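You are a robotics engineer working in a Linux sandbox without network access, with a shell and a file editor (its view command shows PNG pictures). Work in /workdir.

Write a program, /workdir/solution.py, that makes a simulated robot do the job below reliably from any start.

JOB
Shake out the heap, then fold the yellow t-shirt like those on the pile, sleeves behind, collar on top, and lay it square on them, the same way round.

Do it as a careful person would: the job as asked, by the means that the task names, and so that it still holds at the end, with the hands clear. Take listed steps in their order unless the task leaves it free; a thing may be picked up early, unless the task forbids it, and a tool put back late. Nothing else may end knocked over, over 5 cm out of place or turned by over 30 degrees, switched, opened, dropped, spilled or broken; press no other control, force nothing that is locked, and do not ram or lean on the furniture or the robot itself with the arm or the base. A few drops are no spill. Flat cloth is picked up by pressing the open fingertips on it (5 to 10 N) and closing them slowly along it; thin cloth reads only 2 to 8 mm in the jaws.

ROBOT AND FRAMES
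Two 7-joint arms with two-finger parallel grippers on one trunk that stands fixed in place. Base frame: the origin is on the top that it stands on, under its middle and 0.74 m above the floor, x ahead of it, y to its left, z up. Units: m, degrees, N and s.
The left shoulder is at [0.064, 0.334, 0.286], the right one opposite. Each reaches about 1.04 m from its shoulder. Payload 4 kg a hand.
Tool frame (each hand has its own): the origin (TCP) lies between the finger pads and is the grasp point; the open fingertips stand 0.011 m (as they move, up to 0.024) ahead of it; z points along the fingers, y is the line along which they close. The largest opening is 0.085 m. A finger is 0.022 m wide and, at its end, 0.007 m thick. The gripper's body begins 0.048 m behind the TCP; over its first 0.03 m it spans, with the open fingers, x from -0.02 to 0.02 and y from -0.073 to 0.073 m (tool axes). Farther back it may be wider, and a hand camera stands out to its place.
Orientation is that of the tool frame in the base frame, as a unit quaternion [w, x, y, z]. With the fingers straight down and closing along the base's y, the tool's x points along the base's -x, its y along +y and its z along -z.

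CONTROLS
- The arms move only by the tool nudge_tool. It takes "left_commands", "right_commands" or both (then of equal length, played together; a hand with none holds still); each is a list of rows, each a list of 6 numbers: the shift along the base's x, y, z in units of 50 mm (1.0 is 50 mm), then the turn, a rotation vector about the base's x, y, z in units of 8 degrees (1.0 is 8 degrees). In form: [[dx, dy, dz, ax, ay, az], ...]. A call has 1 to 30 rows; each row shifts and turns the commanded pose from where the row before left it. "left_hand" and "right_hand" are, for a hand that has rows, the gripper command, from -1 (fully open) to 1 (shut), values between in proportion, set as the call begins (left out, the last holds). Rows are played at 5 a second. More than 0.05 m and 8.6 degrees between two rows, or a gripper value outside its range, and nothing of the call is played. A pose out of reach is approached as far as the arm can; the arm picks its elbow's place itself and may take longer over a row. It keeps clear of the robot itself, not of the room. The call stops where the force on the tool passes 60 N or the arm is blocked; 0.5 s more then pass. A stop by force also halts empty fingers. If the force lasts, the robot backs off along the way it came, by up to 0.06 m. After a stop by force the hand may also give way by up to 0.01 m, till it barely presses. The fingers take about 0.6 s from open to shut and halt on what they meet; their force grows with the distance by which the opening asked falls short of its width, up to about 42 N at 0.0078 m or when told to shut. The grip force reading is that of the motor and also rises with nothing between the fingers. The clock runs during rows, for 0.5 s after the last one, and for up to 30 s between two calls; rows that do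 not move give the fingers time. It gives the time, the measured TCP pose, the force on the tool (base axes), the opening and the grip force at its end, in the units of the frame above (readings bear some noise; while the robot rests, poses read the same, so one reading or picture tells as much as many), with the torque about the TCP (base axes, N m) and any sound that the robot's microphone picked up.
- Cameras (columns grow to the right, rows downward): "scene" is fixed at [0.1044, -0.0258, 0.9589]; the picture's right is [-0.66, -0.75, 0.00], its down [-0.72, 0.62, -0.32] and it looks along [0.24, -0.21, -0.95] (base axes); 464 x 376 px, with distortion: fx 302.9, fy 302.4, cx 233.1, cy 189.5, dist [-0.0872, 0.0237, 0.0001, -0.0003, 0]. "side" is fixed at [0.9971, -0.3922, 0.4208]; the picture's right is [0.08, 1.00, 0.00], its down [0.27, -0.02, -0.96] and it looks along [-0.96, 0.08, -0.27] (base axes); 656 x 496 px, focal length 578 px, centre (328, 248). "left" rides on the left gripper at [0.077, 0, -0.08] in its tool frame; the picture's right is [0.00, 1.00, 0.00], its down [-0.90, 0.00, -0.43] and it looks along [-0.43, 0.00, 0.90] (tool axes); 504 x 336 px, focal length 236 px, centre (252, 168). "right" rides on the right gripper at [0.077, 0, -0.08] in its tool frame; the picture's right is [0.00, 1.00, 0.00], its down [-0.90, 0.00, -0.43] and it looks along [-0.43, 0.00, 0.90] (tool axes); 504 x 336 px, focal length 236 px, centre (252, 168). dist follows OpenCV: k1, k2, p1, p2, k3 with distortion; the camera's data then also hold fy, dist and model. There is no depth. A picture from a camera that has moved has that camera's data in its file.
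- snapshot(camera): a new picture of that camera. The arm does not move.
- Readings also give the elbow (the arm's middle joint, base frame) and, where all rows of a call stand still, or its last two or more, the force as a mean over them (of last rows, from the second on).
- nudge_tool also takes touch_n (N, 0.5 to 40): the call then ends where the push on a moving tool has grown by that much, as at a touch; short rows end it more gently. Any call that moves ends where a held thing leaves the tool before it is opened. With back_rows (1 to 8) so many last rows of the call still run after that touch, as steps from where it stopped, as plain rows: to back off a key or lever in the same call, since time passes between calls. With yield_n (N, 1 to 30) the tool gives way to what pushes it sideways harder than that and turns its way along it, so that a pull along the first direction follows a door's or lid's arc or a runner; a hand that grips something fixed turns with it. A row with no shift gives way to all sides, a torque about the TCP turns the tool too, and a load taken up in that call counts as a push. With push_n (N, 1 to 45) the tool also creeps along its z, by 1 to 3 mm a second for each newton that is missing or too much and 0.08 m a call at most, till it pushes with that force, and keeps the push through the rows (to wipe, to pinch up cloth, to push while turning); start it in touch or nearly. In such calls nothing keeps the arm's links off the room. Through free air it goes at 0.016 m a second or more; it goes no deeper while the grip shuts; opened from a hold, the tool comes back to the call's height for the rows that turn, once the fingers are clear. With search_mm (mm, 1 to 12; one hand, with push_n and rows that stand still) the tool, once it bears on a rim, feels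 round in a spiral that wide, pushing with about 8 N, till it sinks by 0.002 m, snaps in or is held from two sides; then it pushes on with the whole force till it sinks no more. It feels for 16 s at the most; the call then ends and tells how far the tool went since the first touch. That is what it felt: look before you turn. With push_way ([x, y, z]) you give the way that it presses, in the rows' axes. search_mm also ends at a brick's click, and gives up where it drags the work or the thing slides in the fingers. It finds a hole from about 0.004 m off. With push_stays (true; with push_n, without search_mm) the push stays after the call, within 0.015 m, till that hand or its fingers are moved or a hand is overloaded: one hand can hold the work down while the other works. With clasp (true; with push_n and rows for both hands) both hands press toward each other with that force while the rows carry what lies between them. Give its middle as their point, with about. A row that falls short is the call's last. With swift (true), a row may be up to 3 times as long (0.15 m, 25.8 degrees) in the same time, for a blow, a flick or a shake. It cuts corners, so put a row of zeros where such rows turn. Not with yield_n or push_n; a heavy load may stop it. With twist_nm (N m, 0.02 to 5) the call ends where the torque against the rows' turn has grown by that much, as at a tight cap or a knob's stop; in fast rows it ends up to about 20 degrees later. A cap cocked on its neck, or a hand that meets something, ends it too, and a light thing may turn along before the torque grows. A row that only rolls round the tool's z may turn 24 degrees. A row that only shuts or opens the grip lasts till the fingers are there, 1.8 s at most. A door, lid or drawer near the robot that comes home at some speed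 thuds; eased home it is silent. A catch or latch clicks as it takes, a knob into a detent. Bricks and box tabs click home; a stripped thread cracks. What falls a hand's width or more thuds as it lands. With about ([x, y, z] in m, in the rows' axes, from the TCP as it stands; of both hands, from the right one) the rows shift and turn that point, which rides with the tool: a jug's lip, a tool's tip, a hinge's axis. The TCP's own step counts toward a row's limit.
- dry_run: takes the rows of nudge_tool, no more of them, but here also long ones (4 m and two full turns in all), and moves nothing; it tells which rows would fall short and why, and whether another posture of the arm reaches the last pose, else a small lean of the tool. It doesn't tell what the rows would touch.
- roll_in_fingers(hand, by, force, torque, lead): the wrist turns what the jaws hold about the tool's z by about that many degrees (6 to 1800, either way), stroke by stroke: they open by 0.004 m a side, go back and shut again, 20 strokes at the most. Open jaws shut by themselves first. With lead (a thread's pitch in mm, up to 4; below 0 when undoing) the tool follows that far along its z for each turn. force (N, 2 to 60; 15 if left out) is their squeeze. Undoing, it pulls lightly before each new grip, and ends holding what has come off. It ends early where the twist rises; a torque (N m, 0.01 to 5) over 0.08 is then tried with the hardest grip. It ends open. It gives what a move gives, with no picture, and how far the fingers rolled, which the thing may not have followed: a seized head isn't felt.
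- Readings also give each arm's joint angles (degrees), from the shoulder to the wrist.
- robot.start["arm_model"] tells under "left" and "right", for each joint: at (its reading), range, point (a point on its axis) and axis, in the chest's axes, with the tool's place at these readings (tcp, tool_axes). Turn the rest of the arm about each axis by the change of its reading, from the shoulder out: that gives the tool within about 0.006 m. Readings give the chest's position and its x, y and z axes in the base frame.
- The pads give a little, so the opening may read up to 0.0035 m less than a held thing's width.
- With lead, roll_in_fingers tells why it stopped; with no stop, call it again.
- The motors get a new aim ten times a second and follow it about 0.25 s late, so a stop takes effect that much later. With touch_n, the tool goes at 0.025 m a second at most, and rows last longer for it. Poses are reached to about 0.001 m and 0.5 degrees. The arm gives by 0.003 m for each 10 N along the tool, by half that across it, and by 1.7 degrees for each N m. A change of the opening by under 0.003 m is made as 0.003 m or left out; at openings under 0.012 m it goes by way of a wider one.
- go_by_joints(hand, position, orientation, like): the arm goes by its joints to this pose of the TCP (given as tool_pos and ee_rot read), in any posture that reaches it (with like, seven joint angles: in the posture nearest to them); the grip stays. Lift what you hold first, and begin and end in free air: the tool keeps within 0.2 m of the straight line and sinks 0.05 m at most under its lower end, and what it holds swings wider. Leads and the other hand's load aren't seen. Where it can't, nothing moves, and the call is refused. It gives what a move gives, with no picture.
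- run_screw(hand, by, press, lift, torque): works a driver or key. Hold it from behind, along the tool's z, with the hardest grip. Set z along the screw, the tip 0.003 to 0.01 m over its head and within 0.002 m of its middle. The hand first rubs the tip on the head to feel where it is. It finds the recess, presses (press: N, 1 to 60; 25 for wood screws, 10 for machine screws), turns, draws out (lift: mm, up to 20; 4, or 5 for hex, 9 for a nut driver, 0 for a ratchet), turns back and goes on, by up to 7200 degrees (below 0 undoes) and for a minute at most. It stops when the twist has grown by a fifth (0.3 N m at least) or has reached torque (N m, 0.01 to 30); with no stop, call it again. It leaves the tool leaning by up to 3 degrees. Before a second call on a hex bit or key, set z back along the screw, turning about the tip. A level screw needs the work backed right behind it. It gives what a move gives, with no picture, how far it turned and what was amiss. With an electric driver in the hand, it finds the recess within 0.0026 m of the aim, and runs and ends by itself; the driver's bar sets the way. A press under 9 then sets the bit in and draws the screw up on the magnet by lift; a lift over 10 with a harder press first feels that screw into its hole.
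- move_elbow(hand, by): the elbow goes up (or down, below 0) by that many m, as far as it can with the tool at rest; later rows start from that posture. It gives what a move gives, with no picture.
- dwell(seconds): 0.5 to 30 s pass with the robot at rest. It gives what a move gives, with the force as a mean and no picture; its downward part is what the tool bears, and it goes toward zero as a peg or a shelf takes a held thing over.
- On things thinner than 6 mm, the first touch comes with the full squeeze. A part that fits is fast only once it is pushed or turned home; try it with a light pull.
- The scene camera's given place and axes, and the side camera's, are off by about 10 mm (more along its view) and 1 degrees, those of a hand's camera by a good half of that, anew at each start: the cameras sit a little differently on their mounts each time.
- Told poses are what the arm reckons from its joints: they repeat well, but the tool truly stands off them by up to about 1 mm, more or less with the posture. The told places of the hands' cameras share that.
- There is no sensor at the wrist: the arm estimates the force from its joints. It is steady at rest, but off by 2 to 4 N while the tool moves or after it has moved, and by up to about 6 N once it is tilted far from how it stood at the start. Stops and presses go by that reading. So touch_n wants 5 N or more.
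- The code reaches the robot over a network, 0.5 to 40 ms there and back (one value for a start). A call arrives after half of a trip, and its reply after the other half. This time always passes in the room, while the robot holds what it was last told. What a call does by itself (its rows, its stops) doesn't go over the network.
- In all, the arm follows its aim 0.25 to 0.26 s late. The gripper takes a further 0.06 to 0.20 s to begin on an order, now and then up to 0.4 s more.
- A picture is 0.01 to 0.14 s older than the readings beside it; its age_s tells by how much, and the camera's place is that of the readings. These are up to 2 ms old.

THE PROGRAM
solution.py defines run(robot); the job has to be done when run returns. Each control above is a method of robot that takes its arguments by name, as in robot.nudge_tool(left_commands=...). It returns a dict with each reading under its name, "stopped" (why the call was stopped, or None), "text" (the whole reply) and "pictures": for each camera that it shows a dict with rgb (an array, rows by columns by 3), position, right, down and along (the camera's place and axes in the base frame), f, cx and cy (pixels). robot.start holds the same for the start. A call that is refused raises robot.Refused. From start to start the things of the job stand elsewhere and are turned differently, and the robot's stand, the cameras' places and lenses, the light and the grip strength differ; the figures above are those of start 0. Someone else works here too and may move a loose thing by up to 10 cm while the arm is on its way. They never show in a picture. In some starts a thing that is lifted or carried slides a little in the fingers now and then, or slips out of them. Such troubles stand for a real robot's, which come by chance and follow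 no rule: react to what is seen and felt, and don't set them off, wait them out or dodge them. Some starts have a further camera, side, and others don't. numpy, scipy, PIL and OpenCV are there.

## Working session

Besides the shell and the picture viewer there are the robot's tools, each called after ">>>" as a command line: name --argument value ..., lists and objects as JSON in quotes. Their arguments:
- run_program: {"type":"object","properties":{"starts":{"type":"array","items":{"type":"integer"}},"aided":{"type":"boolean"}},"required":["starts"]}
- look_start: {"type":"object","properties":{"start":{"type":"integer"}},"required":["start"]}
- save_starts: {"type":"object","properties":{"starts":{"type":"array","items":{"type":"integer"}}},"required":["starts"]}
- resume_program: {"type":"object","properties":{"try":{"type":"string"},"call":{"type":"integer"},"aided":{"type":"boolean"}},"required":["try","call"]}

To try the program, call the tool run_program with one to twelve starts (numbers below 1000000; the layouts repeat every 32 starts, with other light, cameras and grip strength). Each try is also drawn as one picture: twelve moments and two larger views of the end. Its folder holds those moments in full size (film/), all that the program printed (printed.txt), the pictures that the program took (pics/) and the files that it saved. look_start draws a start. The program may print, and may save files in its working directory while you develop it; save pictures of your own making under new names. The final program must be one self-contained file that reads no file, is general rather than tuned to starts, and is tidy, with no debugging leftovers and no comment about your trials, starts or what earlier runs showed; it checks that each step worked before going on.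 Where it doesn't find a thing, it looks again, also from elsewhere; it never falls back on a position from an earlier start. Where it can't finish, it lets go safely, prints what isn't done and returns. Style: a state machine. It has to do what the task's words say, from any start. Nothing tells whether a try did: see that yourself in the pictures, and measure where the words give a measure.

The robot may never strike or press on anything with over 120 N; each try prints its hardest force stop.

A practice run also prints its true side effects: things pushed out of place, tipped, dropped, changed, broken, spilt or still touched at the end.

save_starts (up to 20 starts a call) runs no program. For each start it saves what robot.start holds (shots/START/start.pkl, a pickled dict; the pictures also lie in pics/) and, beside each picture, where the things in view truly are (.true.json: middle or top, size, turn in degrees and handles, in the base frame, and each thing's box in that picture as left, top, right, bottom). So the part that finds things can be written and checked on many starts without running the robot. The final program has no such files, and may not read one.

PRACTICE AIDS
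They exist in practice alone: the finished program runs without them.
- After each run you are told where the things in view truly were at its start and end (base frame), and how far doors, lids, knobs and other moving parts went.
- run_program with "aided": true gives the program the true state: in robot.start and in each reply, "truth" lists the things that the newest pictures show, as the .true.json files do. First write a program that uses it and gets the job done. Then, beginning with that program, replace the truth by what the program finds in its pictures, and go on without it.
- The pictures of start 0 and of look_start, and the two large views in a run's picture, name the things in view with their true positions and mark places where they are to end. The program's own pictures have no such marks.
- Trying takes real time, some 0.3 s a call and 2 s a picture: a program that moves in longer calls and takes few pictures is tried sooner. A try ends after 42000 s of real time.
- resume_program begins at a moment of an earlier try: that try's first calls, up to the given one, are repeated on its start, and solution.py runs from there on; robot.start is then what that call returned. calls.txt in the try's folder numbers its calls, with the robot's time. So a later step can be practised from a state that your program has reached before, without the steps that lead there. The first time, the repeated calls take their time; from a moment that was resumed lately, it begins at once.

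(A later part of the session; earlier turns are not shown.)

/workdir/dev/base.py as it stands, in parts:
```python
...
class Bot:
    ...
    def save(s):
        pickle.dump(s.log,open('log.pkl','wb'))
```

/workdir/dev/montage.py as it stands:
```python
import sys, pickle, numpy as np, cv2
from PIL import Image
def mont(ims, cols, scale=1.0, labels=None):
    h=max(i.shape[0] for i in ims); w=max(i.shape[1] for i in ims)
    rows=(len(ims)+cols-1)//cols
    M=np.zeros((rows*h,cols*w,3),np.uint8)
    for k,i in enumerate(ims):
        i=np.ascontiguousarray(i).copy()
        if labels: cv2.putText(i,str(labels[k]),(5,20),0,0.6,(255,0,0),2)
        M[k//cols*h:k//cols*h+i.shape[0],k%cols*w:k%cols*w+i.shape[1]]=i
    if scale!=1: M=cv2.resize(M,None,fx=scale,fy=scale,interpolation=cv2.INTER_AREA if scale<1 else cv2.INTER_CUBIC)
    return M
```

```bash
cd /workdir; python3 - <<'E'
import sys; sys.path.insert(0,'dev')
from montage import *
L=pickle.load(open('runs/004_start0/log.pkl','rb'))
Image.fromarray(mont([l[2]['rgb'] for l in L if l[1]!='scene'],3,1.0)).save('view/a.png')
Image.fromarray(mont([L[2][2]['rgb'],L[-1][2]['rgb']],2,1.9)).save('view/b.png')
for l in L: print(l[1],[t for t in l[3] if 'plug' not in t['name']])
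E
```

```text
left [{'name': 'yellow t-shirt', 'centre': [0.324, -0.142, 0.035], 'corners': [[0.422, -0.208, 0.01], [0.362, -0.057, 0.01], [0.215, -0.074, 0.004], [0.296, -0.242, 0.006]], 'top_z': 0.127, 'own_corners': [[0.243, -0.138, 0.002], [0.319, -0.119, 0.001], [0.341, -0.24, 0.001], [0.263, -0.069, 0.003]], 'lies_open': 0.17, 'neck': [0.415, -0.195, 0.002]}, {'name': 'folded blue t-shirt', 'centre': [0.375, 0.314, 0.031], 'size': [0.215, 0.244, 0.021], 'yaw': 90.0, 'tilt': 0, 'foot_top_z': [0.021, 0.041]}, {'name': 'folded green t-shirt', 'centre': [0.367, 0.311, 0.01], 'size': [0.215, 0.244, 0.021], 'yaw': 87.0, 'tilt': 0, 'foot_top_z': [-0.002, 0.022]}]
right [{'name': 'yellow t-shirt', 'centre': [0.324, -0.142, 0.035], 'corners': [[0.422, -0.208, 0.01], [0.362, -0.057, 0.01], [0.215, -0.074, 0.004], [0.296, -0.242, 0.006]], 'top_z': 0.127, 'own_corners': [[0.243, -0.138, 0.002], [0.319, -0.119, 0.001], [0.341, -0.24, 0.001], [0.263, -0.069, 0.003]], 'lies_open': 0.17, 'neck': [0.415, -0.195, 0.002]}, {'name': 'folded blue t-shirt', 'centre': [0.375, 0.314, 0.031], 'size': [0.215, 0.244, 0.021], 'yaw': 90.0, 'tilt': 0, 'foot_top_z': [0.021, 0.041]}, {'name': 'folded green t-shirt', 'centre': [0.367, 0.311, 0.01], 'size': [0.215, 0.244, 0.021], 'yaw': 87.0, 'tilt': 0, 'foot_top_z': [-0.002, 0.022]}]
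left [{'name': 'yellow t-shirt', 'centre': [0.324, -0.142, 0.035], 'corners': [[0.422, -0.208, 0.01], [0.362, -0.057, 0.01], [0.215, -0.074, 0.004], [0.296, -0.242, 0.006]], 'top_z': 0.127, 'own_corners': [[0.243, -0.138, 0.002], [0.319, -0.119, 0.001], [0.341, -0.24, 0.001], [0.263, -0.069, 0.003]], 'lies_open': 0.17, 'neck': [0.415, -0.195, 0.002]}, {'name': 'folded blue t-shirt', 'centre': [0.375, 0.314, 0.031], 'size': [0.215, 0.244, 0.021], 'yaw': 90.0, 'tilt': 0, 'foot_top_z': [0.021, 0.041]}, {'name': 'folded green t-shirt', 'centre': [0.367, 0.311, 0.01], 'size': [0.215, 0.244, 0.021], 'yaw': 87.0, 'tilt': 0, 'foot_top_z': [-0.002, 0.022]}]
side [{'name': 'yellow t-shirt', 'centre': [0.32, -0.142, 0.369], 'corners': [[0.423, -0.148, 0.294], [0.3, -0.054, 0.237], [0.229, -0.183, 0.268], [0.309, -0.216, 0.303]], 'top_z': 0.519, 'own_corners': [[0.293, -0.179, 0.266], [0.291, -0.118, 0.355], [0.377, -0.176, 0.285], [0.242, -0.128, 0.194]], 'lies_open': 0.13, 'neck': [0.423, -0.148, 0.294]}, {'name': 'folded blue t-shirt', 'centre': [0.375, 0.314, 0.031], 'size': [0.215, 0.244, 0.021], 'yaw': 90.0, 'tilt': 0, 'foot_top_z': [0.021, 0.041]}, {'name': 'folded green t-shirt', 'centre': [0.367, 0.311, 0.01], 'size': [0.215, 0.244, 0.021], 'yaw': 87.0, 'tilt': 0, 'foot_top_z': [-0.002, 0.022]}]
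scene [{'name': 'yellow t-shirt', 'centre': [0.32, -0.142, 0.369], 'corners': [[0.423, -0.149, 0.294], [0.3, -0.054, 0.237], [0.229, -0.184, 0.268], [0.308, -0.216, 0.304]], 'top_z': 0.519, 'own_corners': [[0.293, -0.18, 0.266], [0.291, -0.118, 0.355], [0.377, -0.177, 0.286], [0.242, -0.129, 0.194]], 'lies_open': 0.13, 'neck': [0.423, -0.149, 0.294]}, {'name': 'folded blue t-shirt', 'centre': [0.375, 0.314, 0.031], 'size': [0.215, 0.244, 0.021], 'yaw': 90.0, 'tilt': 0, 'foot_top_z': [0.021, 0.041]}, {'name': 'folded green t-shirt', 'centre': [0.367, 0.311, 0.01], 'size': [0.215, 0.244, 0.021], 'yaw': 87.0, 'tilt': 0, 'foot_top_z': [-0.002, 0.022]}]
right [{'name': 'yellow t-shirt', 'centre': [0.32, -0.142, 0.369], 'corners': [[0.423, -0.149, 0.294], [0.3, -0.055, 0.237], [0.229, -0.184, 0.268], [0.308, -0.216, 0.304]], 'top_z': 0.519, 'own_corners': [[0.293, -0.18, 0.266], [0.291, -0.118, 0.355], [0.377, -0.177, 0.286], [0.242, -0.129, 0.194]], 'lies_open': 0.13, 'neck': [0.423, -0.149, 0.294]}, {'name': 'folded blue t-shirt', 'centre': [0.375, 0.314, 0.031], 'size': [0.215, 0.244, 0.021], 'yaw': 90.0, 'tilt': 0, 'foot_top_z': [0.021, 0.041]}, {'name': 'folded green t-shirt', 'centre': [0.367, 0.311, 0.01], 'size': [0.215, 0.244, 0.021], 'yaw': 87.0, 'tilt': 0, 'foot_top_z': [-0.002, 0.022]}]
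left [{'name': 'yellow t-shirt', 'centre': [0.32, -0.142, 0.369], 'corners': [[0.424, -0.149, 0.294], [0.3, -0.057, 0.236], [0.227, -0.185, 0.269], [0.309, -0.217, 0.304]], 'top_z': 0.519, 'own_corners': [[0.294, -0.181, 0.266], [0.291, -0.119, 0.355], [0.377, -0.177, 0.286], [0.242, -0.132, 0.194]], 'lies_open': 0.13, 'neck': [0.424, -0.149, 0.294]}, {'name': 'folded blue t-shirt', 'centre': [0.375, 0.314, 0.031], 'size': [0.215, 0.244, 0.021], 'yaw': 90.0, 'tilt': 0, 'foot_top_z': [0.021, 0.041]}, {'name': 'folded green t-shirt', 'centre': [0.367, 0.311, 0.01], 'size': [0.215, 0.244, 0.021], 'yaw': 87.0, 'tilt': 0, 'foot_top_z': [-0.002, 0.022]}]
```

View /workdir/view/a.png

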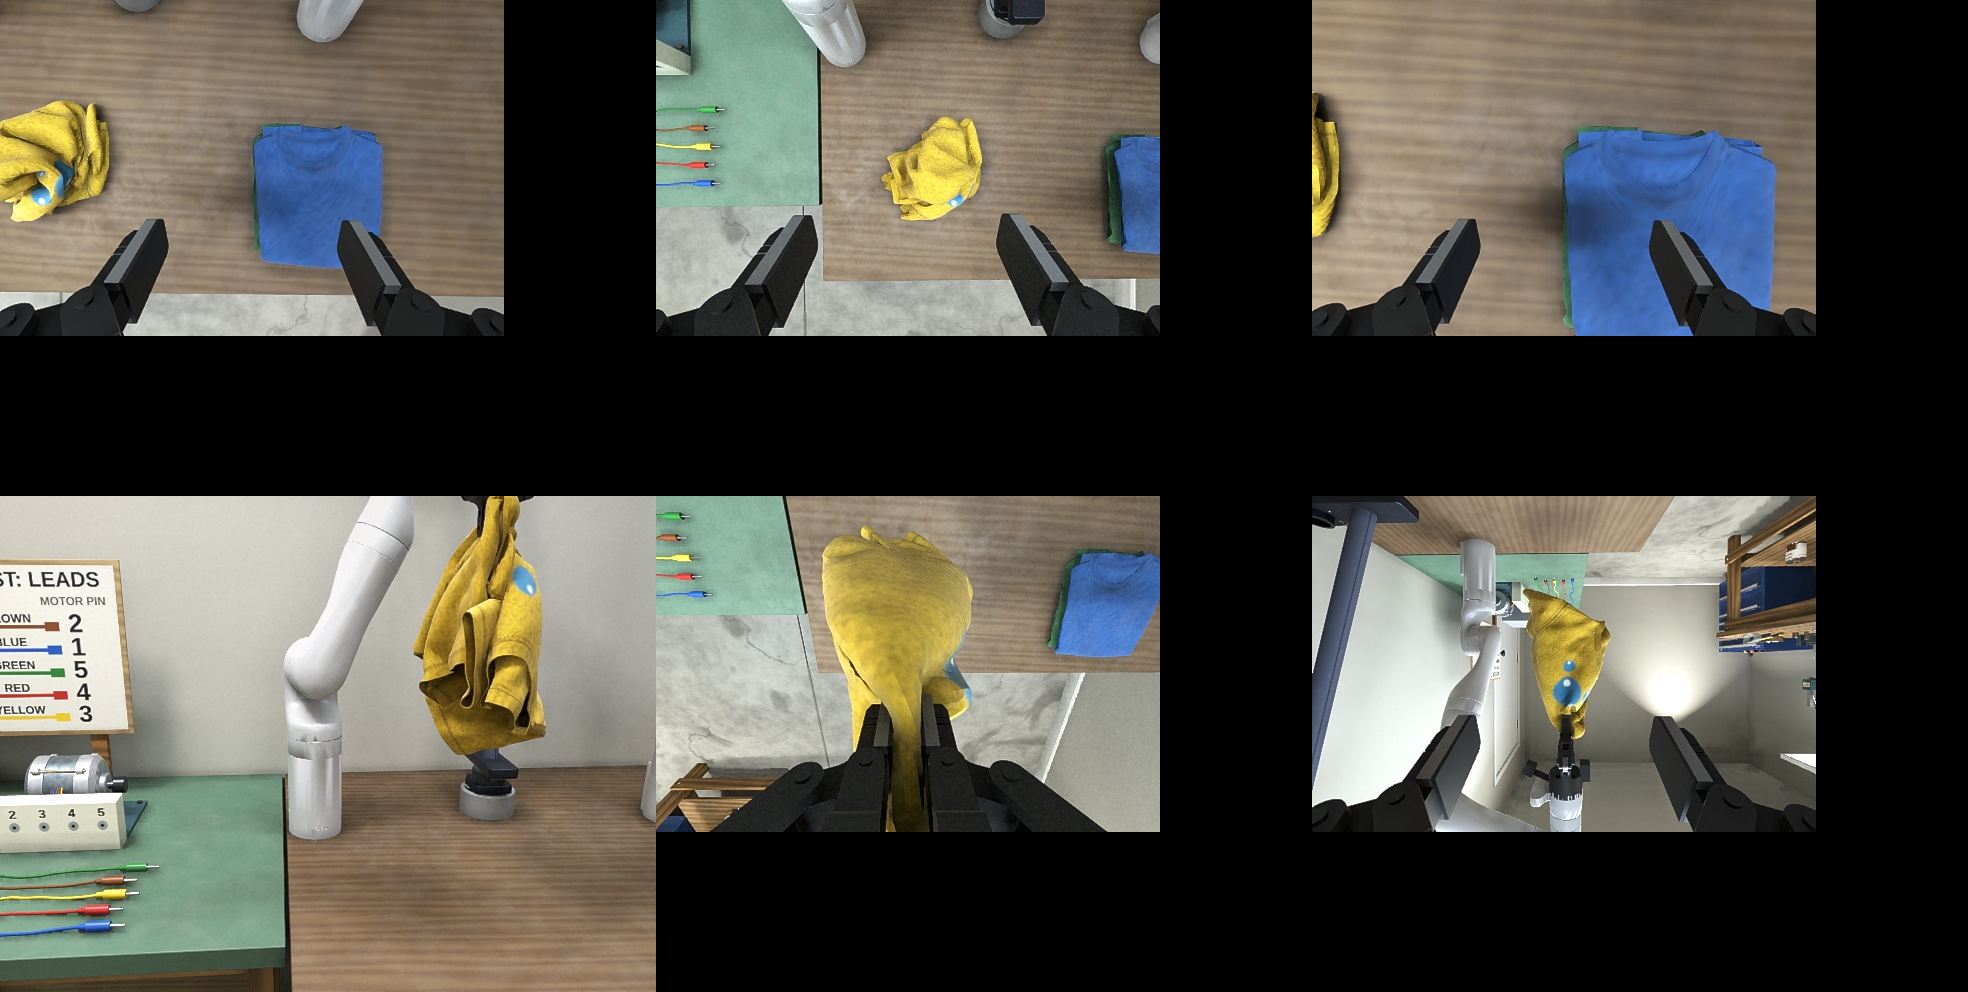

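View /workdir/view/b.png

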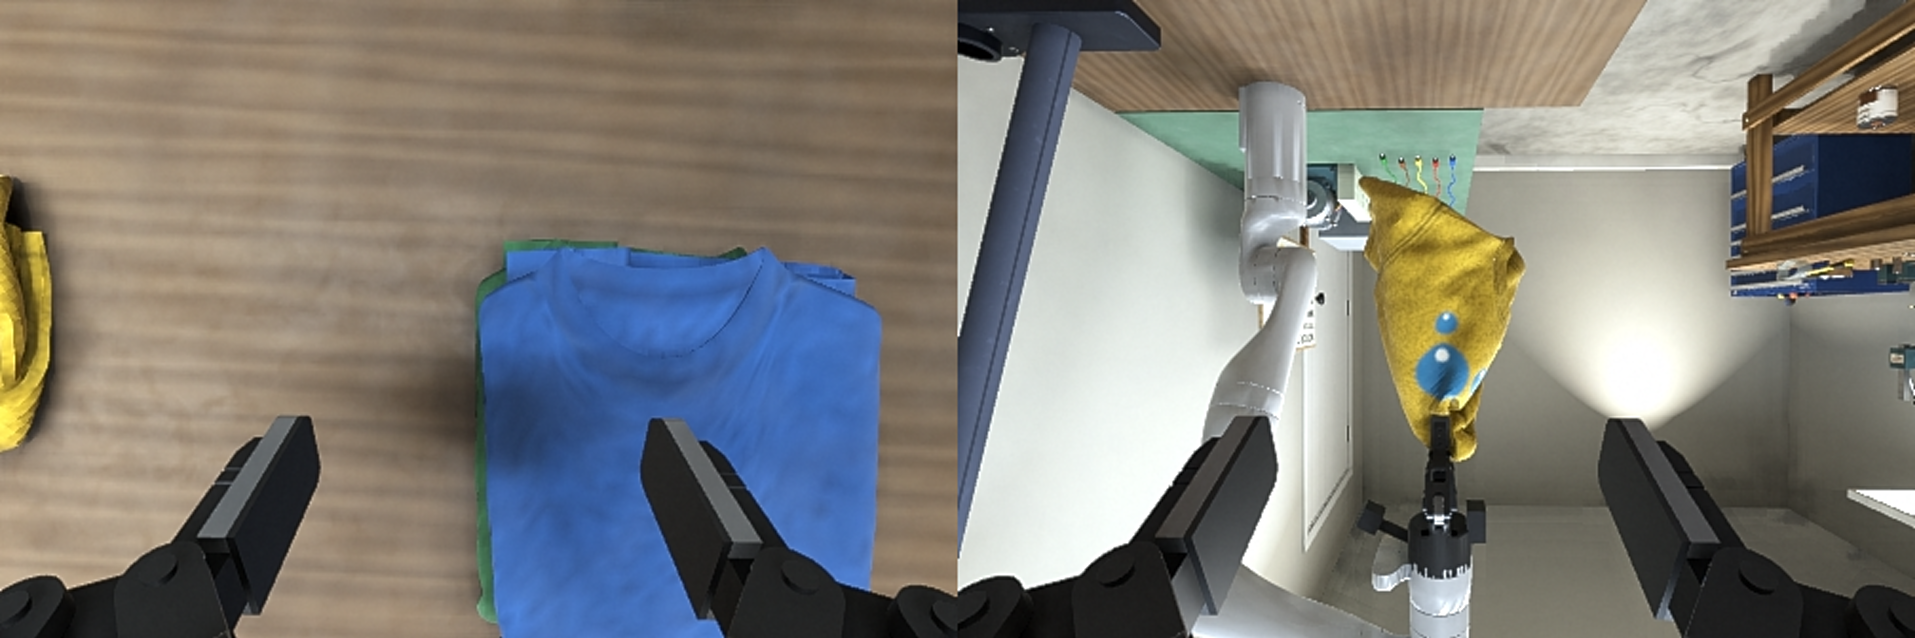

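>>> run_program --starts '[0,1,2,3,4,5,9,10,12,18,20,22]' --aided true

```text
start 0: the program ran to its end; ended at 22 s after 14 calls; force stops 0; side effects: tw tee is still touched; picture: runs/005_start0/film.png
truly, at the start (base frame, m): yellow t-shirt middle [0.324, -0.142, 0.035], its own corners (two of the hem, then the upper outer ends) [[0.243, -0.138, 0.002], [0.319, -0.119, 0.001], [0.341, -0.24, 0.001], [0.263, -0.069, 0.003]], the middle of its top edge [0.415, -0.195, 0.002], 17% lying open; blue plug middle [0.345, -0.614, 0.006], turned 90.0 degrees; red plug middle [0.307, -0.626, 0.006], turned 90.0 degrees; yellow plug middle [0.269, -0.614, 0.006], turned 90.0 degrees; brown plug middle [0.231, -0.626, 0.006], turned 90.0 degrees; green plug middle [0.193, -0.602, 0.006], turned 90.0 degrees
truly, at the end (base frame, m): yellow t-shirt middle [0.323, -0.14, 0.029], its own corners (two of the hem, then the upper outer ends) [[0.243, -0.138, 0.002], [0.318, -0.12, 0.001], [0.34, -0.24, 0.001], [0.263, -0.069, 0.003]], the middle of its top edge [0.417, -0.192, 0.002], 17% lying open; folded blue t-shirt middle [0.375, 0.314, 0.031], turned 90.0 degrees; folded green t-shirt middle [0.367, 0.311, 0.01], turned 87.0 degrees
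ed; the commanded pose now lies on the row's line, as far along as the tool got
9 grip t 9.1 real 35 stop None
      l [0.404, 0.118, 0.356, 90.081, 11.359, 3.579] 0.0853 [1.1, -0.2, 1.1] [-6.4, 54.6, -117.4, 89.3, 63.5, 117.5, 175.2]
      r [0.3, -0.469, 0.022, 0.0, 0.0, -0.115] 0.0431 [0.1, 0.2, 7.6] [-35.1, 32.6, -6.2, 138.0, 20.0, 10.1, 10.1]
10 grip t 10.2 real 39 stop None
      l [0.404, 0.118, 0.356, 90.081, 11.359, 3.579] 0.0853 [1.1, -0.2, 1.1] [-6.4, 54.6, -117.4, 89.3, 63.5, 117.5, 175.2]
      r [0.301, -0.47, 0.024, 0.0, 0.0, 0.0] 0.0211 [2.4, 1.1, 8.1] [-35.7, 32.3, -6.9, 137.7, 19.8, 10.8, 10.4]
11 grip t 11.3 real 43 stop None
      l [0.404, 0.118, 0.356, 90.081, 11.359, 3.579] 0.0853 [1.1, -0.2, 1.0] [-6.4, 54.6, -117.4, 89.3, 63.5, 117.5, 175.2]
      r [0.3, -0.47, 0.024, 0.0, -0.115, -0.115] 0.0 [1.3, -1.7, 3.2] [-35.3, 32.3, -6.5, 137.7, 19.9, 10.8, 10.2]
time: 11.3
left_tool_pos: [0.4037, 0.1176, 0.356]
left_ee_rot: [0.048, 0.703, 0.704, 0.092]
left_ft_force: [1.1, -0.2, 1.0]
left_moment: [0.04, 0.11, 0.03]
left_opening: 0.0853
left_grip_force: 0.2
left_joint angles: [-6.4, 54.6, -117.4, 89.3, 63.5, 117.5, 175.2]
left_elbow: [0.396, 0.382, 0.534]
right_tool_pos: [0.3001, -0.47, 0.024]
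right_ee_rot: [0.001, 1.0, 0.0, -0.001]
right_ft_force: [1.3, -1.7, 3.2]
right_moment: [0.22, 0.12, 0.01]
right_opening: 0.0
right_grip_force: 30.6
right_joint angles: [-35.3, 32.3, -6.5, 137.7, 19.9, 10.8, 10.2]
right_elbow: [0.2401, -0.4639, 0.6421]
right joints allow a turn about the tool's z of: [280.0, -220.0]
chest position: [-0.0, -0.0, 0.2859]
chest axes: [[1.0, 0.0, 0.0], [0.0, 1.0, -0.0001], [0.0, 0.0001, 1.0]]
12 move t 12.8 real 47 stop None
      l [0.404, 0.118, 0.356, 90.081, 11.278, 3.498] 0.0853 [1.1, -0.3, 1.1] [-6.3, 54.6, -117.4, 89.3, 63.5, 117.5, 175.2]
      r [0.3, -0.47, 0.248, 0.0, 0.344, -0.115] 0.0853 [2.1, -0.4, -1.0] [-51.6, 0.6, -21.0, 117.7, 0.2, 61.5, 30.6]
13 move t 16.1 real 140 stop None
      l [0.404, 0.118, 0.356, 90.081, 11.278, 3.498] 0.0853 [1.1, 0.0, 1.1] [-6.4, 54.6, -117.4, 89.3, 63.5, 117.4, 175.2]
      r [0.31, -0.15, 0.07, 0.0, -0.344, 0.0] 0.0853 [0.7, 0.5, 0.3] [13.9, 28.7, -28.1, 129.5, 28.5, 27.9, -64.7]
14 grip t 22.3 real 673 stop None
      l [0.404, 0.118, 0.356, 90.081, 11.278, 3.498] 0.0853 [1.1, 0.0, 1.3] [-6.4, 54.6, -117.4, 89.3, 63.5, 117.4, 175.2]
      r [0.31, -0.15, 0.07, 0.0, -0.344, 0.115] 0.0077 [1.4, -0.7, 1.3] [14.1, 28.7, -28.0, 129.7, 28.6, 27.6, -64.9]
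clock 1798669295.6245039

start 1: the program ran to its end; ended at 23 s after 14 calls; force stops 0; side effects: tw tee is still touched; picture: runs/005_start1/film.png
truly, at the start (base frame, m): yellow t-shirt middle [0.325, -0.164, 0.037], its own corners (two of the hem, then the upper outer ends) [[0.337, -0.232, 0.002], [0.307, -0.187, 0.002], [0.315, -0.054, 0.001], [0.388, -0.178, 0.005]], the middle of its top edge [0.332, -0.13, 0.058], 16% lying open; blue plug middle [0.345, -0.614, 0.006], turned 90.0 degrees; red plug middle [0.307, -0.626, 0.006], turned 90.0 degrees; yellow plug middle [0.269, -0.614, 0.006], turned 90.0 degrees; brown plug middle [0.231, -0.626, 0.006], turned 90.0 degrees; green plug middle [0.193, -0.602, 0.006], turned 90.0 degrees; folded blue t-shirt middle [0.373, 0.204, 0.031], turned 84.0 degrees
truly, at the end (base frame, m): yellow t-shirt middle [0.325, -0.159, 0.033], its own corners (two of the hem, then the upper outer ends) [[0.337, -0.232, 0.002], [0.307, -0.187, 0.002], [0.312, -0.043, 0.001], [0.391, -0.176, 0.005]], the middle of its top edge [0.327, -0.14, 0.045], 17% lying open; folded green t-shirt middle [0.364, 0.206, 0.01], turned 82.0 degrees; folded blue t-shirt middle [0.373, 0.204, 0.031], turned 84.0 degrees
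d pose now lies on the row's line, as far along as the tool got
9 grip t 9.6 real 33 stop None
      l [0.411, 0.11, 0.379, 93.748, 11.301, 2.157] 0.0851 [-0.6, 0.4, 0.3] [-6.3, 52.2, -116.7, 84.4, 63.2, 117.3, 175.4]
      r [0.299, -0.47, 0.022, 0.344, 0.0, 0.0] 0.0436 [-0.1, 2.1, 7.9] [-31.0, 32.3, -0.7, 138.1, 2.2, 9.6, 28.6]
10 grip t 10.9 real 37 stop None
      l [0.411, 0.11, 0.379, 93.748, 11.301, 2.157] 0.0851 [-0.6, 0.4, 0.3] [-6.3, 52.2, -116.7, 84.4, 63.2, 117.3, 175.4]
      r [0.3, -0.47, 0.024, 0.115, 0.0, 0.0] 0.0216 [-0.4, 1.4, 9.8] [-31.1, 32.0, -0.7, 137.9, 2.2, 10.1, 28.5]
11 grip t 12.0 real 41 stop None
      l [0.411, 0.11, 0.379, 93.748, 11.301, 2.157] 0.0851 [-0.7, 0.4, 0.3] [-6.3, 52.2, -116.7, 84.4, 63.2, 117.3, 175.4]
      r [0.3, -0.469, 0.024, 0.229, 0.115, -0.114] 0.0 [1.6, 3.7, 7.6] [-30.7, 31.9, -0.6, 138.1, 2.1, 9.9, 28.3]
time: 12.0
left_tool_pos: [0.411, 0.1104, 0.3793]
left_ee_rot: [0.059, 0.68, 0.726, 0.081]
left_ft_force: [-0.7, 0.4, 0.3]
left_moment: [0.01, -0.21, 0.0]
left_opening: 0.0851
left_grip_force: 0.1
left_joint angles: [-6.3, 52.2, -116.7, 84.4, 63.2, 117.3, 175.4]
left_elbow: [0.385, 0.381, 0.548]
right_tool_pos: [0.3003, -0.4688, 0.0239]
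right_ee_rot: [0.001, 1.0, 0.002, 0.001]
right_ft_force: [1.6, 3.7, 7.6]
right_moment: [0.03, 0.16, -0.16]
right_opening: 0.0
right_grip_force: 32.2
right_joint angles: [-30.7, 31.9, -0.6, 138.1, 2.1, 9.9, 28.3]
right_elbow: [0.249, -0.448, 0.6431]
right joints allow a turn about the tool's z of: [290.0, -220.0]
chest position: [-0.0001, -0.0, 0.2859]
chest axes: [[1.0, 0.0, 0.0001], [0.0, 1.0, -0.0001], [-0.0001, 0.0001, 1.0]]
12 move t 13.5 real 46 stop None
      l [0.411, 0.11, 0.379, 93.748, 11.296, 2.319] 0.0851 [-0.9, 0.4, 0.6] [-6.3, 52.2, -116.7, 84.4, 63.2, 117.3, 175.4]
      r [0.299, -0.471, 0.246, -0.344, 0.228, -0.344] 0.0851 [1.5, -2.1, -1.1] [-32.3, 0.1, -1.7, 118.5, 0.2, 61.1, 30.2]
13 move t 16.6 real 130 stop None
      l [0.411, 0.11, 0.379, 93.748, 11.379, 2.24] 0.0851 [-0.9, 0.2, 0.4] [-6.3, 52.2, -116.7, 84.4, 63.2, 117.3, 175.4]
      r [0.311, -0.151, 0.071, 0.0, -0.229, 0.0] 0.0851 [1.1, 1.3, -0.7] [17.7, 27.4, -22.7, 129.7, 22.9, 26.7, -58.7]
14 grip t 22.9 real 627 stop None
      l [0.411, 0.11, 0.379, 93.748, 11.379, 2.24] 0.0851 [-0.8, 0.1, 0.3] [-6.3, 52.2, -116.7, 84.4, 63.2, 117.3, 175.4]
      r [0.311, -0.15, 0.071, 0.115, -0.114, -0.115] 0.0085 [1.7, -0.1, -1.0] [18.3, 27.4, -22.4, 129.7, 22.9, 26.8, -59.1]
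clock 1798669306.7071636

start 2: the program ran to its end; ended at 19 s after 14 calls; force stops 0; side effects: tw tee is still touched; picture: runs/005_start2/film.png
truly, at the start (base frame, m): yellow t-shirt middle [0.325, -0.164, 0.037], its own corners (two of the hem, then the upper outer ends) [[0.337, -0.232, 0.002], [0.307, -0.188, 0.002], [0.315, -0.054, 0.001], [0.388, -0.178, 0.005]], the middle of its top edge [0.331, -0.13, 0.058], 16% lying open; blue plug middle [0.345, -0.614, 0.006], turned 90.0 degrees; red plug middle [0.307, -0.626, 0.006], turned 90.0 degrees; yellow plug middle [0.269, -0.614, 0.006], turned 90.0 degrees; brown plug middle [0.231, -0.626, 0.006], turned 90.0 degrees; green plug middle [0.193, -0.602, 0.006], turned 90.0 degrees
truly, at the end (base frame, m): yellow t-shirt middle [0.325, -0.158, 0.033], its own corners (two of the hem, then the upper outer ends) [[0.336, -0.233, 0.002], [0.307, -0.187, 0.002], [0.314, -0.046, 0.001], [0.392, -0.174, 0.006]], the middle of its top edge [0.331, -0.143, 0.045], 17% lying open; folded blue t-shirt middle [0.344, 0.289, 0.031], turned 72.0 degrees; folded green t-shirt middle [0.334, 0.288, 0.01], turned 69.0 degrees
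.412, 0.13, 0.378, 94.887, 11.03, 2.339] 0.0853 [0.7, 1.7, 1.0] [-9.7, 52.4, -118.2, 86.0, 62.3, 117.4, 175.3]
      r [0.299, -0.47, 0.022, -0.229, -0.115, 0.0] 0.0428 [-1.1, -1.1, 6.3] [-33.4, 32.5, -3.8, 138.0, 12.4, 9.9, 17.7]
10 grip t 10.9 real 39 stop stopped in row 1 (right hand): the held thing left the tool; the commanded pose is now the measured one
      l [0.412, 0.13, 0.378, 94.887, 11.03, 2.339] 0.0853 [0.6, 1.5, 0.7] [-9.7, 52.4, -118.2, 86.0, 62.3, 117.4, 175.4]
      r [0.3, -0.469, 0.024, 0.344, -0.001, 0.229] 0.0216 [1.1, 0.9, -1.1] [-34.1, 32.1, -4.7, 137.7, 12.4, 10.6, 18.2]
11 grip t 12.0 real 43 stop None
      l [0.412, 0.13, 0.378, 94.887, 11.03, 2.339] 0.0853 [0.6, 1.4, 0.6] [-9.7, 52.4, -118.2, 86.0, 62.3, 117.4, 175.3]
      r [0.3, -0.469, 0.024, 0.344, -0.001, 0.229] 0.0 [0.7, 1.1, 4.5] [-33.9, 32.2, -4.5, 137.7, 12.4, 10.5, 18.1]
time: 12.0
left_tool_pos: [0.4124, 0.1303, 0.3785]
left_ee_rot: [0.057, 0.673, 0.733, 0.08]
left_ft_force: [0.6, 1.4, 0.6]
left_moment: [-0.3, 0.14, -0.14]
left_opening: 0.0853
left_grip_force: 0.2
left_joint angles: [-9.7, 52.4, -118.2, 86.0, 62.3, 117.4, 175.3]
left_elbow: [0.383, 0.4, 0.5471]
right_tool_pos: [0.3005, -0.4688, 0.024]
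right_ee_rot: [-0.002, 1.0, 0.003, 0.0]
right_ft_force: [0.7, 1.1, 4.5]
right_moment: [0.03, 0.06, 0.26]
right_opening: 0.0
right_grip_force: 24.8
right_joint angles: [-33.9, 32.2, -4.5, 137.7, 12.4, 10.5, 18.1]
right_elbow: [0.243, -0.4591, 0.642]
right joints allow a turn about the tool's z of: [280.0, -220.0]
chest position: [-0.0, -0.0001, 0.2858]
chest axes: [[1.0, 0.0, 0.0001], [0.0, 1.0, -0.0001], [-0.0001, 0.0001, 1.0]]
12 move t 13.5 real 47 stop None
      l [0.412, 0.13, 0.378, 94.887, 10.946, 2.417] 0.0853 [0.7, 1.6, 0.8] [-9.7, 52.4, -118.1, 85.9, 62.3, 117.4, 175.4]
      r [0.299, -0.47, 0.249, 0.229, 0.229, -0.114] 0.0853 [1.1, 0.9, -1.7] [-44.2, 0.3, -13.5, 117.9, 0.0, 61.6, 30.9]
13 move t 16.1 real 79 stop None
      l [0.412, 0.13, 0.378, 94.887, 11.03, 2.339] 0.0853 [0.6, 1.3, 0.9] [-9.7, 52.4, -118.2, 86.0, 62.3, 117.4, 175.4]
      r [0.31, -0.149, 0.07, -0.458, -0.23, -0.114] 0.0853 [0.4, -1.4, -1.3] [15.8, 28.3, -25.8, 129.6, 26.5, 27.3, -63.3]
14 grip t 19.2 real 360 stop None
      l [0.412, 0.13, 0.378, 94.887, 11.03, 2.339] 0.0853 [0.5, 1.3, 0.9] [-9.7, 52.4, -118.2, 86.0, 62.3, 117.4, 175.4]
      r [0.31, -0.149, 0.07, -0.458, -0.116, -0.229] 0.0076 [0.1, -1.6, -0.6] [16.3, 28.2, -25.5, 129.6, 26.6, 27.4, -63.6]
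clock 1798668983.9713724

start 3: the program ran to its end; ended at 18 s after 14 calls; force stops 0; side effects: tw tee is still touched; picture: runs/005_start3/film.png
truly, at the start (base frame, m): yellow t-shirt middle [0.305, -0.14, 0.037], its own corners (two of the hem, then the upper outer ends) [[0.293, -0.072, 0.002], [0.323, -0.117, 0.002], [0.315, -0.25, 0.001], [0.242, -0.126, 0.005]], the middle of its top edge [0.298, -0.174, 0.058], 16% lying open; blue plug middle [0.345, -0.614, 0.006], turned 90.0 degrees; red plug middle [0.307, -0.626, 0.006], turned 90.0 degrees; yellow plug middle [0.269, -0.614, 0.006], turned 90.0 degrees; brown plug middle [0.231, -0.626, 0.006], turned 90.0 degrees; green plug middle [0.193, -0.602, 0.006], turned 90.0 degrees
truly, at the end (base frame, m): yellow t-shirt middle [0.306, -0.143, 0.032], its own corners (two of the hem, then the upper outer ends) [[0.293, -0.071, 0.003], [0.323, -0.116, 0.002], [0.316, -0.255, 0.001], [0.241, -0.127, 0.005]], the middle of its top edge [0.302, -0.154, 0.04], 17% lying open; folded blue t-shirt middle [0.37, 0.315, 0.031], turned 93.0 degrees; folded green t-shirt middle [0.36, 0.308, 0.01], turned 90.0 degrees
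as far along as the tool got
9 grip t 9.3 real 35 stop None
      l [0.404, 0.115, 0.377, 93.501, 11.018, 3.34] 0.0852 [-0.1, -2.1, 0.2] [-6.4, 51.6, -116.1, 85.1, 61.9, 117.5, 175.1]
      r [0.299, -0.47, 0.022, 0.115, -0.229, -0.115] 0.0432 [-1.6, -0.3, 8.5] [-33.3, 32.5, -4.1, 137.9, 13.9, 10.1, 16.3]
10 grip t 10.2 real 38 stop None
      l [0.404, 0.115, 0.377, 93.501, 11.018, 3.34] 0.0852 [-0.2, -2.1, 0.2] [-6.4, 51.6, -116.1, 85.1, 61.9, 117.5, 175.1]
      r [0.301, -0.469, 0.024, 0.229, -0.115, -0.0] 0.022 [-0.5, 0.8, 7.2] [-33.7, 32.2, -4.6, 137.7, 13.7, 10.7, 16.5]
11 grip t 11.1 real 41 stop None
      l [0.404, 0.115, 0.377, 93.501, 11.018, 3.34] 0.0852 [-0.1, -2.1, 0.1] [-6.4, 51.6, -116.1, 85.1, 61.9, 117.5, 175.1]
      r [0.3, -0.468, 0.024, 0.344, -0.114, -0.23] 0.0 [0.0, 3.6, 7.6] [-33.0, 32.1, -4.2, 137.9, 13.8, 10.3, 16.2]
time: 11.1
left_tool_pos: [0.4044, 0.1147, 0.3771]
left_ee_rot: [0.05, 0.682, 0.725, 0.087]
left_ft_force: [-0.1, -2.1, 0.1]
left_moment: [0.31, -0.04, 0.11]
left_opening: 0.0852
left_grip_force: 0.0
left_joint angles: [-6.4, 51.6, -116.1, 85.1, 61.9, 117.5, 175.1]
left_elbow: [0.3829, 0.3811, 0.552]
right_tool_pos: [0.3003, -0.468, 0.0238]
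right_ee_rot: [0.002, 1.0, 0.003, -0.001]
right_ft_force: [0.0, 3.6, 7.6]
right_moment: [0.4, -0.12, 0.13]
right_opening: 0.0
right_grip_force: 28.0
right_joint angles: [-33.0, 32.1, -4.2, 137.9, 13.8, 10.3, 16.2]
right_elbow: [0.2439, -0.456, 0.642]
right joints allow a turn about the tool's z of: [280.0, -220.0]
chest position: [0.0001, 0.0001, 0.2857]
chest axes: [[1.0, 0.0, 0.0001], [0.0, 1.0, -0.0001], [-0.0001, 0.0001, 1.0]]
12 move t 12.6 real 46 stop None
      l [0.404, 0.115, 0.377, 93.501, 10.935, 3.419] 0.0852 [-0.3, -2.1, 0.4] [-6.4, 51.6, -116.0, 85.0, 61.9, 117.5, 175.1]
      r [0.299, -0.472, 0.247, 0.0, 0.115, -0.229] 0.0852 [1.0, -0.7, 0.0] [-44.9, 0.5, -14.1, 118.0, 0.2, 61.3, 30.6]
13 move t 15.1 real 75 stop None
      l [0.404, 0.114, 0.377, 93.501, 11.018, 3.34] 0.0852 [-0.2, -2.0, 0.3] [-6.4, 51.6, -116.0, 85.1, 61.9, 117.5, 175.1]
      r [0.31, -0.149, 0.071, -0.229, -0.229, 0.23] 0.0852 [-0.2, -0.2, 0.1] [15.3, 28.1, -26.2, 129.6, 26.3, 27.3, -62.7]
14 grip t 17.8 real 331 stop None
      l [0.404, 0.115, 0.377, 93.501, 10.935, 3.419] 0.0852 [-0.3, -2.0, 0.3] [-6.4, 51.6, -116.0, 85.1, 61.9, 117.5, 175.1]
      r [0.31, -0.151, 0.071, -0.229, -0.114, 0.459] 0.0092 [0.9, -0.6, -1.1] [15.0, 28.0, -26.1, 130.0, 26.3, 26.7, -62.3]
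clock 1798668955.3628273

start 4: the program ran to its end; ended at 20 s after 14 calls; force stops 0; side effects: tw tee is still touched; picture: runs/005_start4/film.png
truly, at the start (base frame, m): yellow t-shirt middle [0.305, -0.14, 0.037], its own corners (two of the hem, then the upper outer ends) [[0.293, -0.072, 0.002], [0.323, -0.117, 0.002], [0.315, -0.25, 0.001], [0.242, -0.126, 0.005]], the middle of its top edge [0.298, -0.174, 0.058], 16% lying open; blue plug middle [0.345, -0.614, 0.006], turned 90.0 degrees; red plug middle [0.307, -0.626, 0.006], turned 90.0 degrees; yellow plug middle [0.269, -0.614, 0.006], turned 90.0 degrees; brown plug middle [0.231, -0.626, 0.006], turned 90.0 degrees; green plug middle [0.193, -0.602, 0.006], turned 90.0 degrees
truly, at the end (base frame, m): yellow t-shirt middle [0.306, -0.143, 0.031], its own corners (two of the hem, then the upper outer ends) [[0.293, -0.071, 0.003], [0.323, -0.116, 0.002], [0.316, -0.255, 0.001], [0.241, -0.127, 0.005]], the middle of its top edge [0.301, -0.153, 0.039], 17% lying open; folded blue t-shirt middle [0.359, 0.261, 0.031], turned 78.0 degrees; folded green t-shirt middle [0.349, 0.264, 0.01], turned 76.0 degrees
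ng as the tool got
9 grip t 10.3 real 33 stop None
      l [0.404, 0.118, 0.365, 91.384, 10.998, 3.38] 0.0851 [-1.0, -0.1, -0.8] [-6.6, 53.4, -117.1, 87.6, 62.6, 117.5, 175.2]
      r [0.3, -0.47, 0.022, 0.0, 0.0, -0.115] 0.0431 [-1.7, -0.5, 8.9] [109.0, -45.4, 127.8, 139.4, 77.5, 35.3, -46.0]
10 grip t 11.4 real 37 stop None
      l [0.404, 0.118, 0.365, 91.547, 10.993, 3.395] 0.0851 [-1.1, -0.1, -0.8] [-6.6, 53.4, -117.1, 87.6, 62.6, 117.5, 175.2]
      r [0.3, -0.47, 0.024, 0.229, -0.0, 0.115] 0.0213 [-1.0, 2.1, 11.1] [108.6, -45.3, 127.2, 139.2, 76.5, 35.5, -44.8]
11 grip t 12.6 real 41 stop None
      l [0.404, 0.118, 0.365, 91.547, 10.991, 3.557] 0.0851 [-1.2, -0.1, -0.8] [-6.6, 53.4, -117.1, 87.6, 62.6, 117.5, 175.2]
      r [0.301, -0.47, 0.024, 0.0, 0.115, 0.115] 0.0 [-0.3, 1.1, 6.0] [108.7, -45.3, 127.2, 139.2, 76.6, 35.5, -45.2]
time: 12.6
left_tool_pos: [0.4036, 0.1179, 0.3653]
left_ee_rot: [0.047, 0.694, 0.713, 0.089]
left_ft_force: [-1.2, -0.1, -0.8]
left_moment: [-0.13, -0.32, -0.01]
left_opening: 0.0851
left_grip_force: 0.0
left_joint angles: [-6.6, 53.4, -117.1, 87.6, 62.6, 117.5, 175.2]
left_elbow: [0.39, 0.3831, 0.541]
right_tool_pos: [0.3007, -0.4699, 0.0239]
right_ee_rot: [-0.001, 1.0, 0.0, 0.001]
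right_ft_force: [-0.3, 1.1, 6.0]
right_moment: [0.13, -0.12, -0.01]
right_opening: 0.0
right_grip_force: 33.1
right_joint angles: [108.7, -45.3, 127.2, 139.2, 76.6, 35.5, -45.2]
right_elbow: [0.1689, -0.6049, 0.5851]
right joints allow a turn about the tool's z of: [200.0, -230.0]
chest position: [-0.0, 0.0, 0.2858]
chest axes: [[1.0, 0.0, 0.0001], [0.0, 1.0, -0.0001], [-0.0001, 0.0001, 1.0]]
12 move t 14.2 real 47 stop None
      l [0.404, 0.118, 0.365, 91.384, 10.916, 3.46] 0.0851 [-1.1, -0.1, -0.8] [-6.6, 53.4, -117.1, 87.6, 62.6, 117.6, 175.3]
      r [0.299, -0.471, 0.247, -0.115, 0.229, 0.114] 0.0851 [-0.3, 0.0, -1.5] [72.0, -31.0, 74.0, 120.0, 31.3, 72.1, -11.1]
13 move t 16.6 real 86 stop None
      l [0.404, 0.118, 0.366, 91.384, 11.16, 3.381] 0.0851 [-1.1, -0.4, -0.8] [-6.7, 53.4, -117.1, 87.6, 62.7, 117.5, 175.2]
      r [0.31, -0.15, 0.07, -0.229, -0.573, -0.113] 0.0851 [0.3, -2.9, -1.2] [70.3, 31.5, 47.8, 131.3, -43.1, 34.9, 10.5]
14 grip t 20.4 real 467 stop None
      l [0.404, 0.118, 0.365, 91.547, 10.991, 3.557] 0.0851 [-1.1, -0.4, -0.6] [-6.7, 53.4, -117.1, 87.6, 62.6, 117.5, 175.3]
      r [0.31, -0.15, 0.07, 0.115, -0.458, -0.0] 0.0087 [-2.1, -2.9, -0.3] [70.3, 31.5, 47.5, 131.4, -43.2, 34.4, 10.7]
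clock 1798669146.110654

start 5: the program ran to its end; ended at 17 s after 14 calls; force stops 0; side effects: tw tee is still touched; picture: runs/005_start5/film.png
truly, at the start (base frame, m): yellow t-shirt middle [0.305, -0.14, 0.037], its own corners (two of the hem, then the upper outer ends) [[0.293, -0.072, 0.002], [0.323, -0.117, 0.002], [0.315, -0.25, 0.001], [0.242, -0.126, 0.005]], the middle of its top edge [0.298, -0.174, 0.058], 16% lying open; blue plug middle [0.345, -0.614, 0.006], turned 90.0 degrees; red plug middle [0.307, -0.626, 0.006], turned 90.0 degrees; yellow plug middle [0.269, -0.614, 0.006], turned 90.0 degrees; brown plug middle [0.231, -0.626, 0.006], turned 90.0 degrees; green plug middle [0.193, -0.602, 0.006], turned 90.0 degrees
truly, at the end (base frame, m): yellow t-shirt middle [0.305, -0.144, 0.032], its own corners (two of the hem, then the upper outer ends) [[0.293, -0.072, 0.003], [0.323, -0.117, 0.002], [0.316, -0.257, 0.001], [0.241, -0.127, 0.006]], the middle of its top edge [0.301, -0.154, 0.044], 17% lying open; folded blue t-shirt middle [0.366, 0.319, 0.031], turned 87.0 degrees; folded green t-shirt middle [0.357, 0.318, 0.01], turned 84.0 degrees
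      r [0.3, -0.47, 0.022, 0.0, -0.115, -0.344] 0.0432 [0.0, 0.0, 4.7] [103.1, -54.8, 114.2, 139.7, 81.2, 49.2, -51.7]
10 grip t 9.6 real 33 stop None
      l [0.442, 0.119, 0.341, 96.274, 10.248, 4.383] 0.0851 [-0.8, 0.4, -0.6] [-6.2, 57.4, -114.4, 85.2, 67.7, 117.6, 175.2]
      r [0.301, -0.469, 0.024, 0.115, 0.0, 0.0] 0.0224 [0.8, 1.4, 7.6] [102.9, -54.6, 113.8, 139.5, 80.4, 49.2, -51.1]
11 grip t 10.4 real 36 stop stopped in row 1 (right hand): the held thing left the tool; the commanded pose is now the measured one
      l [0.442, 0.119, 0.341, 96.274, 10.248, 4.383] 0.0851 [-0.8, 0.4, -0.6] [-6.2, 57.4, -114.4, 85.2, 67.7, 117.6, 175.2]
      r [0.3, -0.467, 0.024, 0.115, 0.115, -0.114] 0.0 [0.9, 0.7, 2.2] [103.3, -54.6, 113.7, 139.8, 80.8, 49.2, -52.0]
time: 10.4
left_tool_pos: [0.4421, 0.1189, 0.3411]
left_ee_rot: [0.041, 0.664, 0.741, 0.088]
left_ft_force: [-0.8, 0.4, -0.6]
left_moment: [-0.05, 0.0, -0.14]
left_opening: 0.0851
left_grip_force: 0.1
left_joint angles: [-6.2, 57.4, -114.4, 85.2, 67.7, 117.6, 175.2]
left_elbow: [0.4079, 0.382, 0.5171]
right_tool_pos: [0.3004, -0.4666, 0.0239]
right_ee_rot: [0.001, 1.0, 0.001, 0.001]
right_ft_force: [0.9, 0.7, 2.2]
right_moment: [-0.16, 0.17, -0.05]
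right_opening: 0.0
right_grip_force: 17.6
right_joint angles: [103.3, -54.6, 113.7, 139.8, 80.8, 49.2, -52.0]
right_elbow: [0.1521, -0.6569, 0.5338]
right joints allow a turn about the tool's z of: [200.0, -230.0]
chest position: [-0.0, 0.0001, 0.2858]
chest axes: [[1.0, 0.0, 0.0], [0.0, 1.0, 0.0], [0.0, 0.0, 1.0]]
stopped in row 1 (right hand): the held thing left the tool; the commanded pose is now the measured one
12 move t 11.9 real 40 stop None
      l [0.442, 0.119, 0.341, 96.274, 10.248, 4.383] 0.0851 [-0.8, 0.2, -0.1] [-6.1, 57.4, -114.3, 85.2, 67.7, 117.6, 175.2]
      r [0.3, -0.47, 0.25, 0.115, 0.344, 0.23] 0.0851 [0.3, -1.8, -0.8] [77.8, -40.2, 69.0, 119.5, 37.7, 79.6, -22.0]
13 move t 14.4 real 85 stop None
      l [0.442, 0.119, 0.341, 96.274, 10.248, 4.383] 0.0851 [0.7, 0.2, 0.2] [-6.2, 57.4, -114.4, 85.2, 67.7, 117.6, 175.2]
      r [0.31, -0.149, 0.07, 0.0, -0.458, -0.115] 0.0851 [1.6, 1.6, -0.2] [175.2, -35.1, 129.5, 131.4, 49.3, 35.6, -83.6]
14 grip t 17.4 real 382 stop None
      l [0.442, 0.119, 0.341, 96.274, 10.248, 4.383] 0.0851 [0.7, 0.2, 0.2] [-6.2, 57.4, -114.4, 85.2, 67.7, 117.6, 175.2]
      r [0.31, -0.15, 0.07, 0.0, -0.458, 0.229] 0.0096 [1.7, 0.4, 1.6] [174.7, -35.0, 129.3, 131.7, 49.4, 35.2, -83.4]
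clock 1798669058.277147

start 9: the program ran to its end; ended at 25 s after 14 calls; force stops 0; side effects: tw tee is still touched; picture: runs/005_start9/film.png
truly, at the start (base frame, m): yellow t-shirt middle [0.306, -0.162, 0.035], its own corners (two of the hem, then the upper outer ends) [[0.387, -0.167, 0.002], [0.311, -0.185, 0.001], [0.289, -0.064, 0.001], [0.367, -0.235, 0.003]], the middle of its top edge [0.215, -0.109, 0.002], 17% lying open; blue plug middle [0.345, -0.614, 0.006], turned 90.0 degrees; red plug middle [0.307, -0.626, 0.006], turned 90.0 degrees; yellow plug middle [0.269, -0.614, 0.006], turned 90.0 degrees; brown plug middle [0.231, -0.626, 0.006], turned 90.0 degrees; green plug middle [0.193, -0.602, 0.006], turned 90.0 degrees
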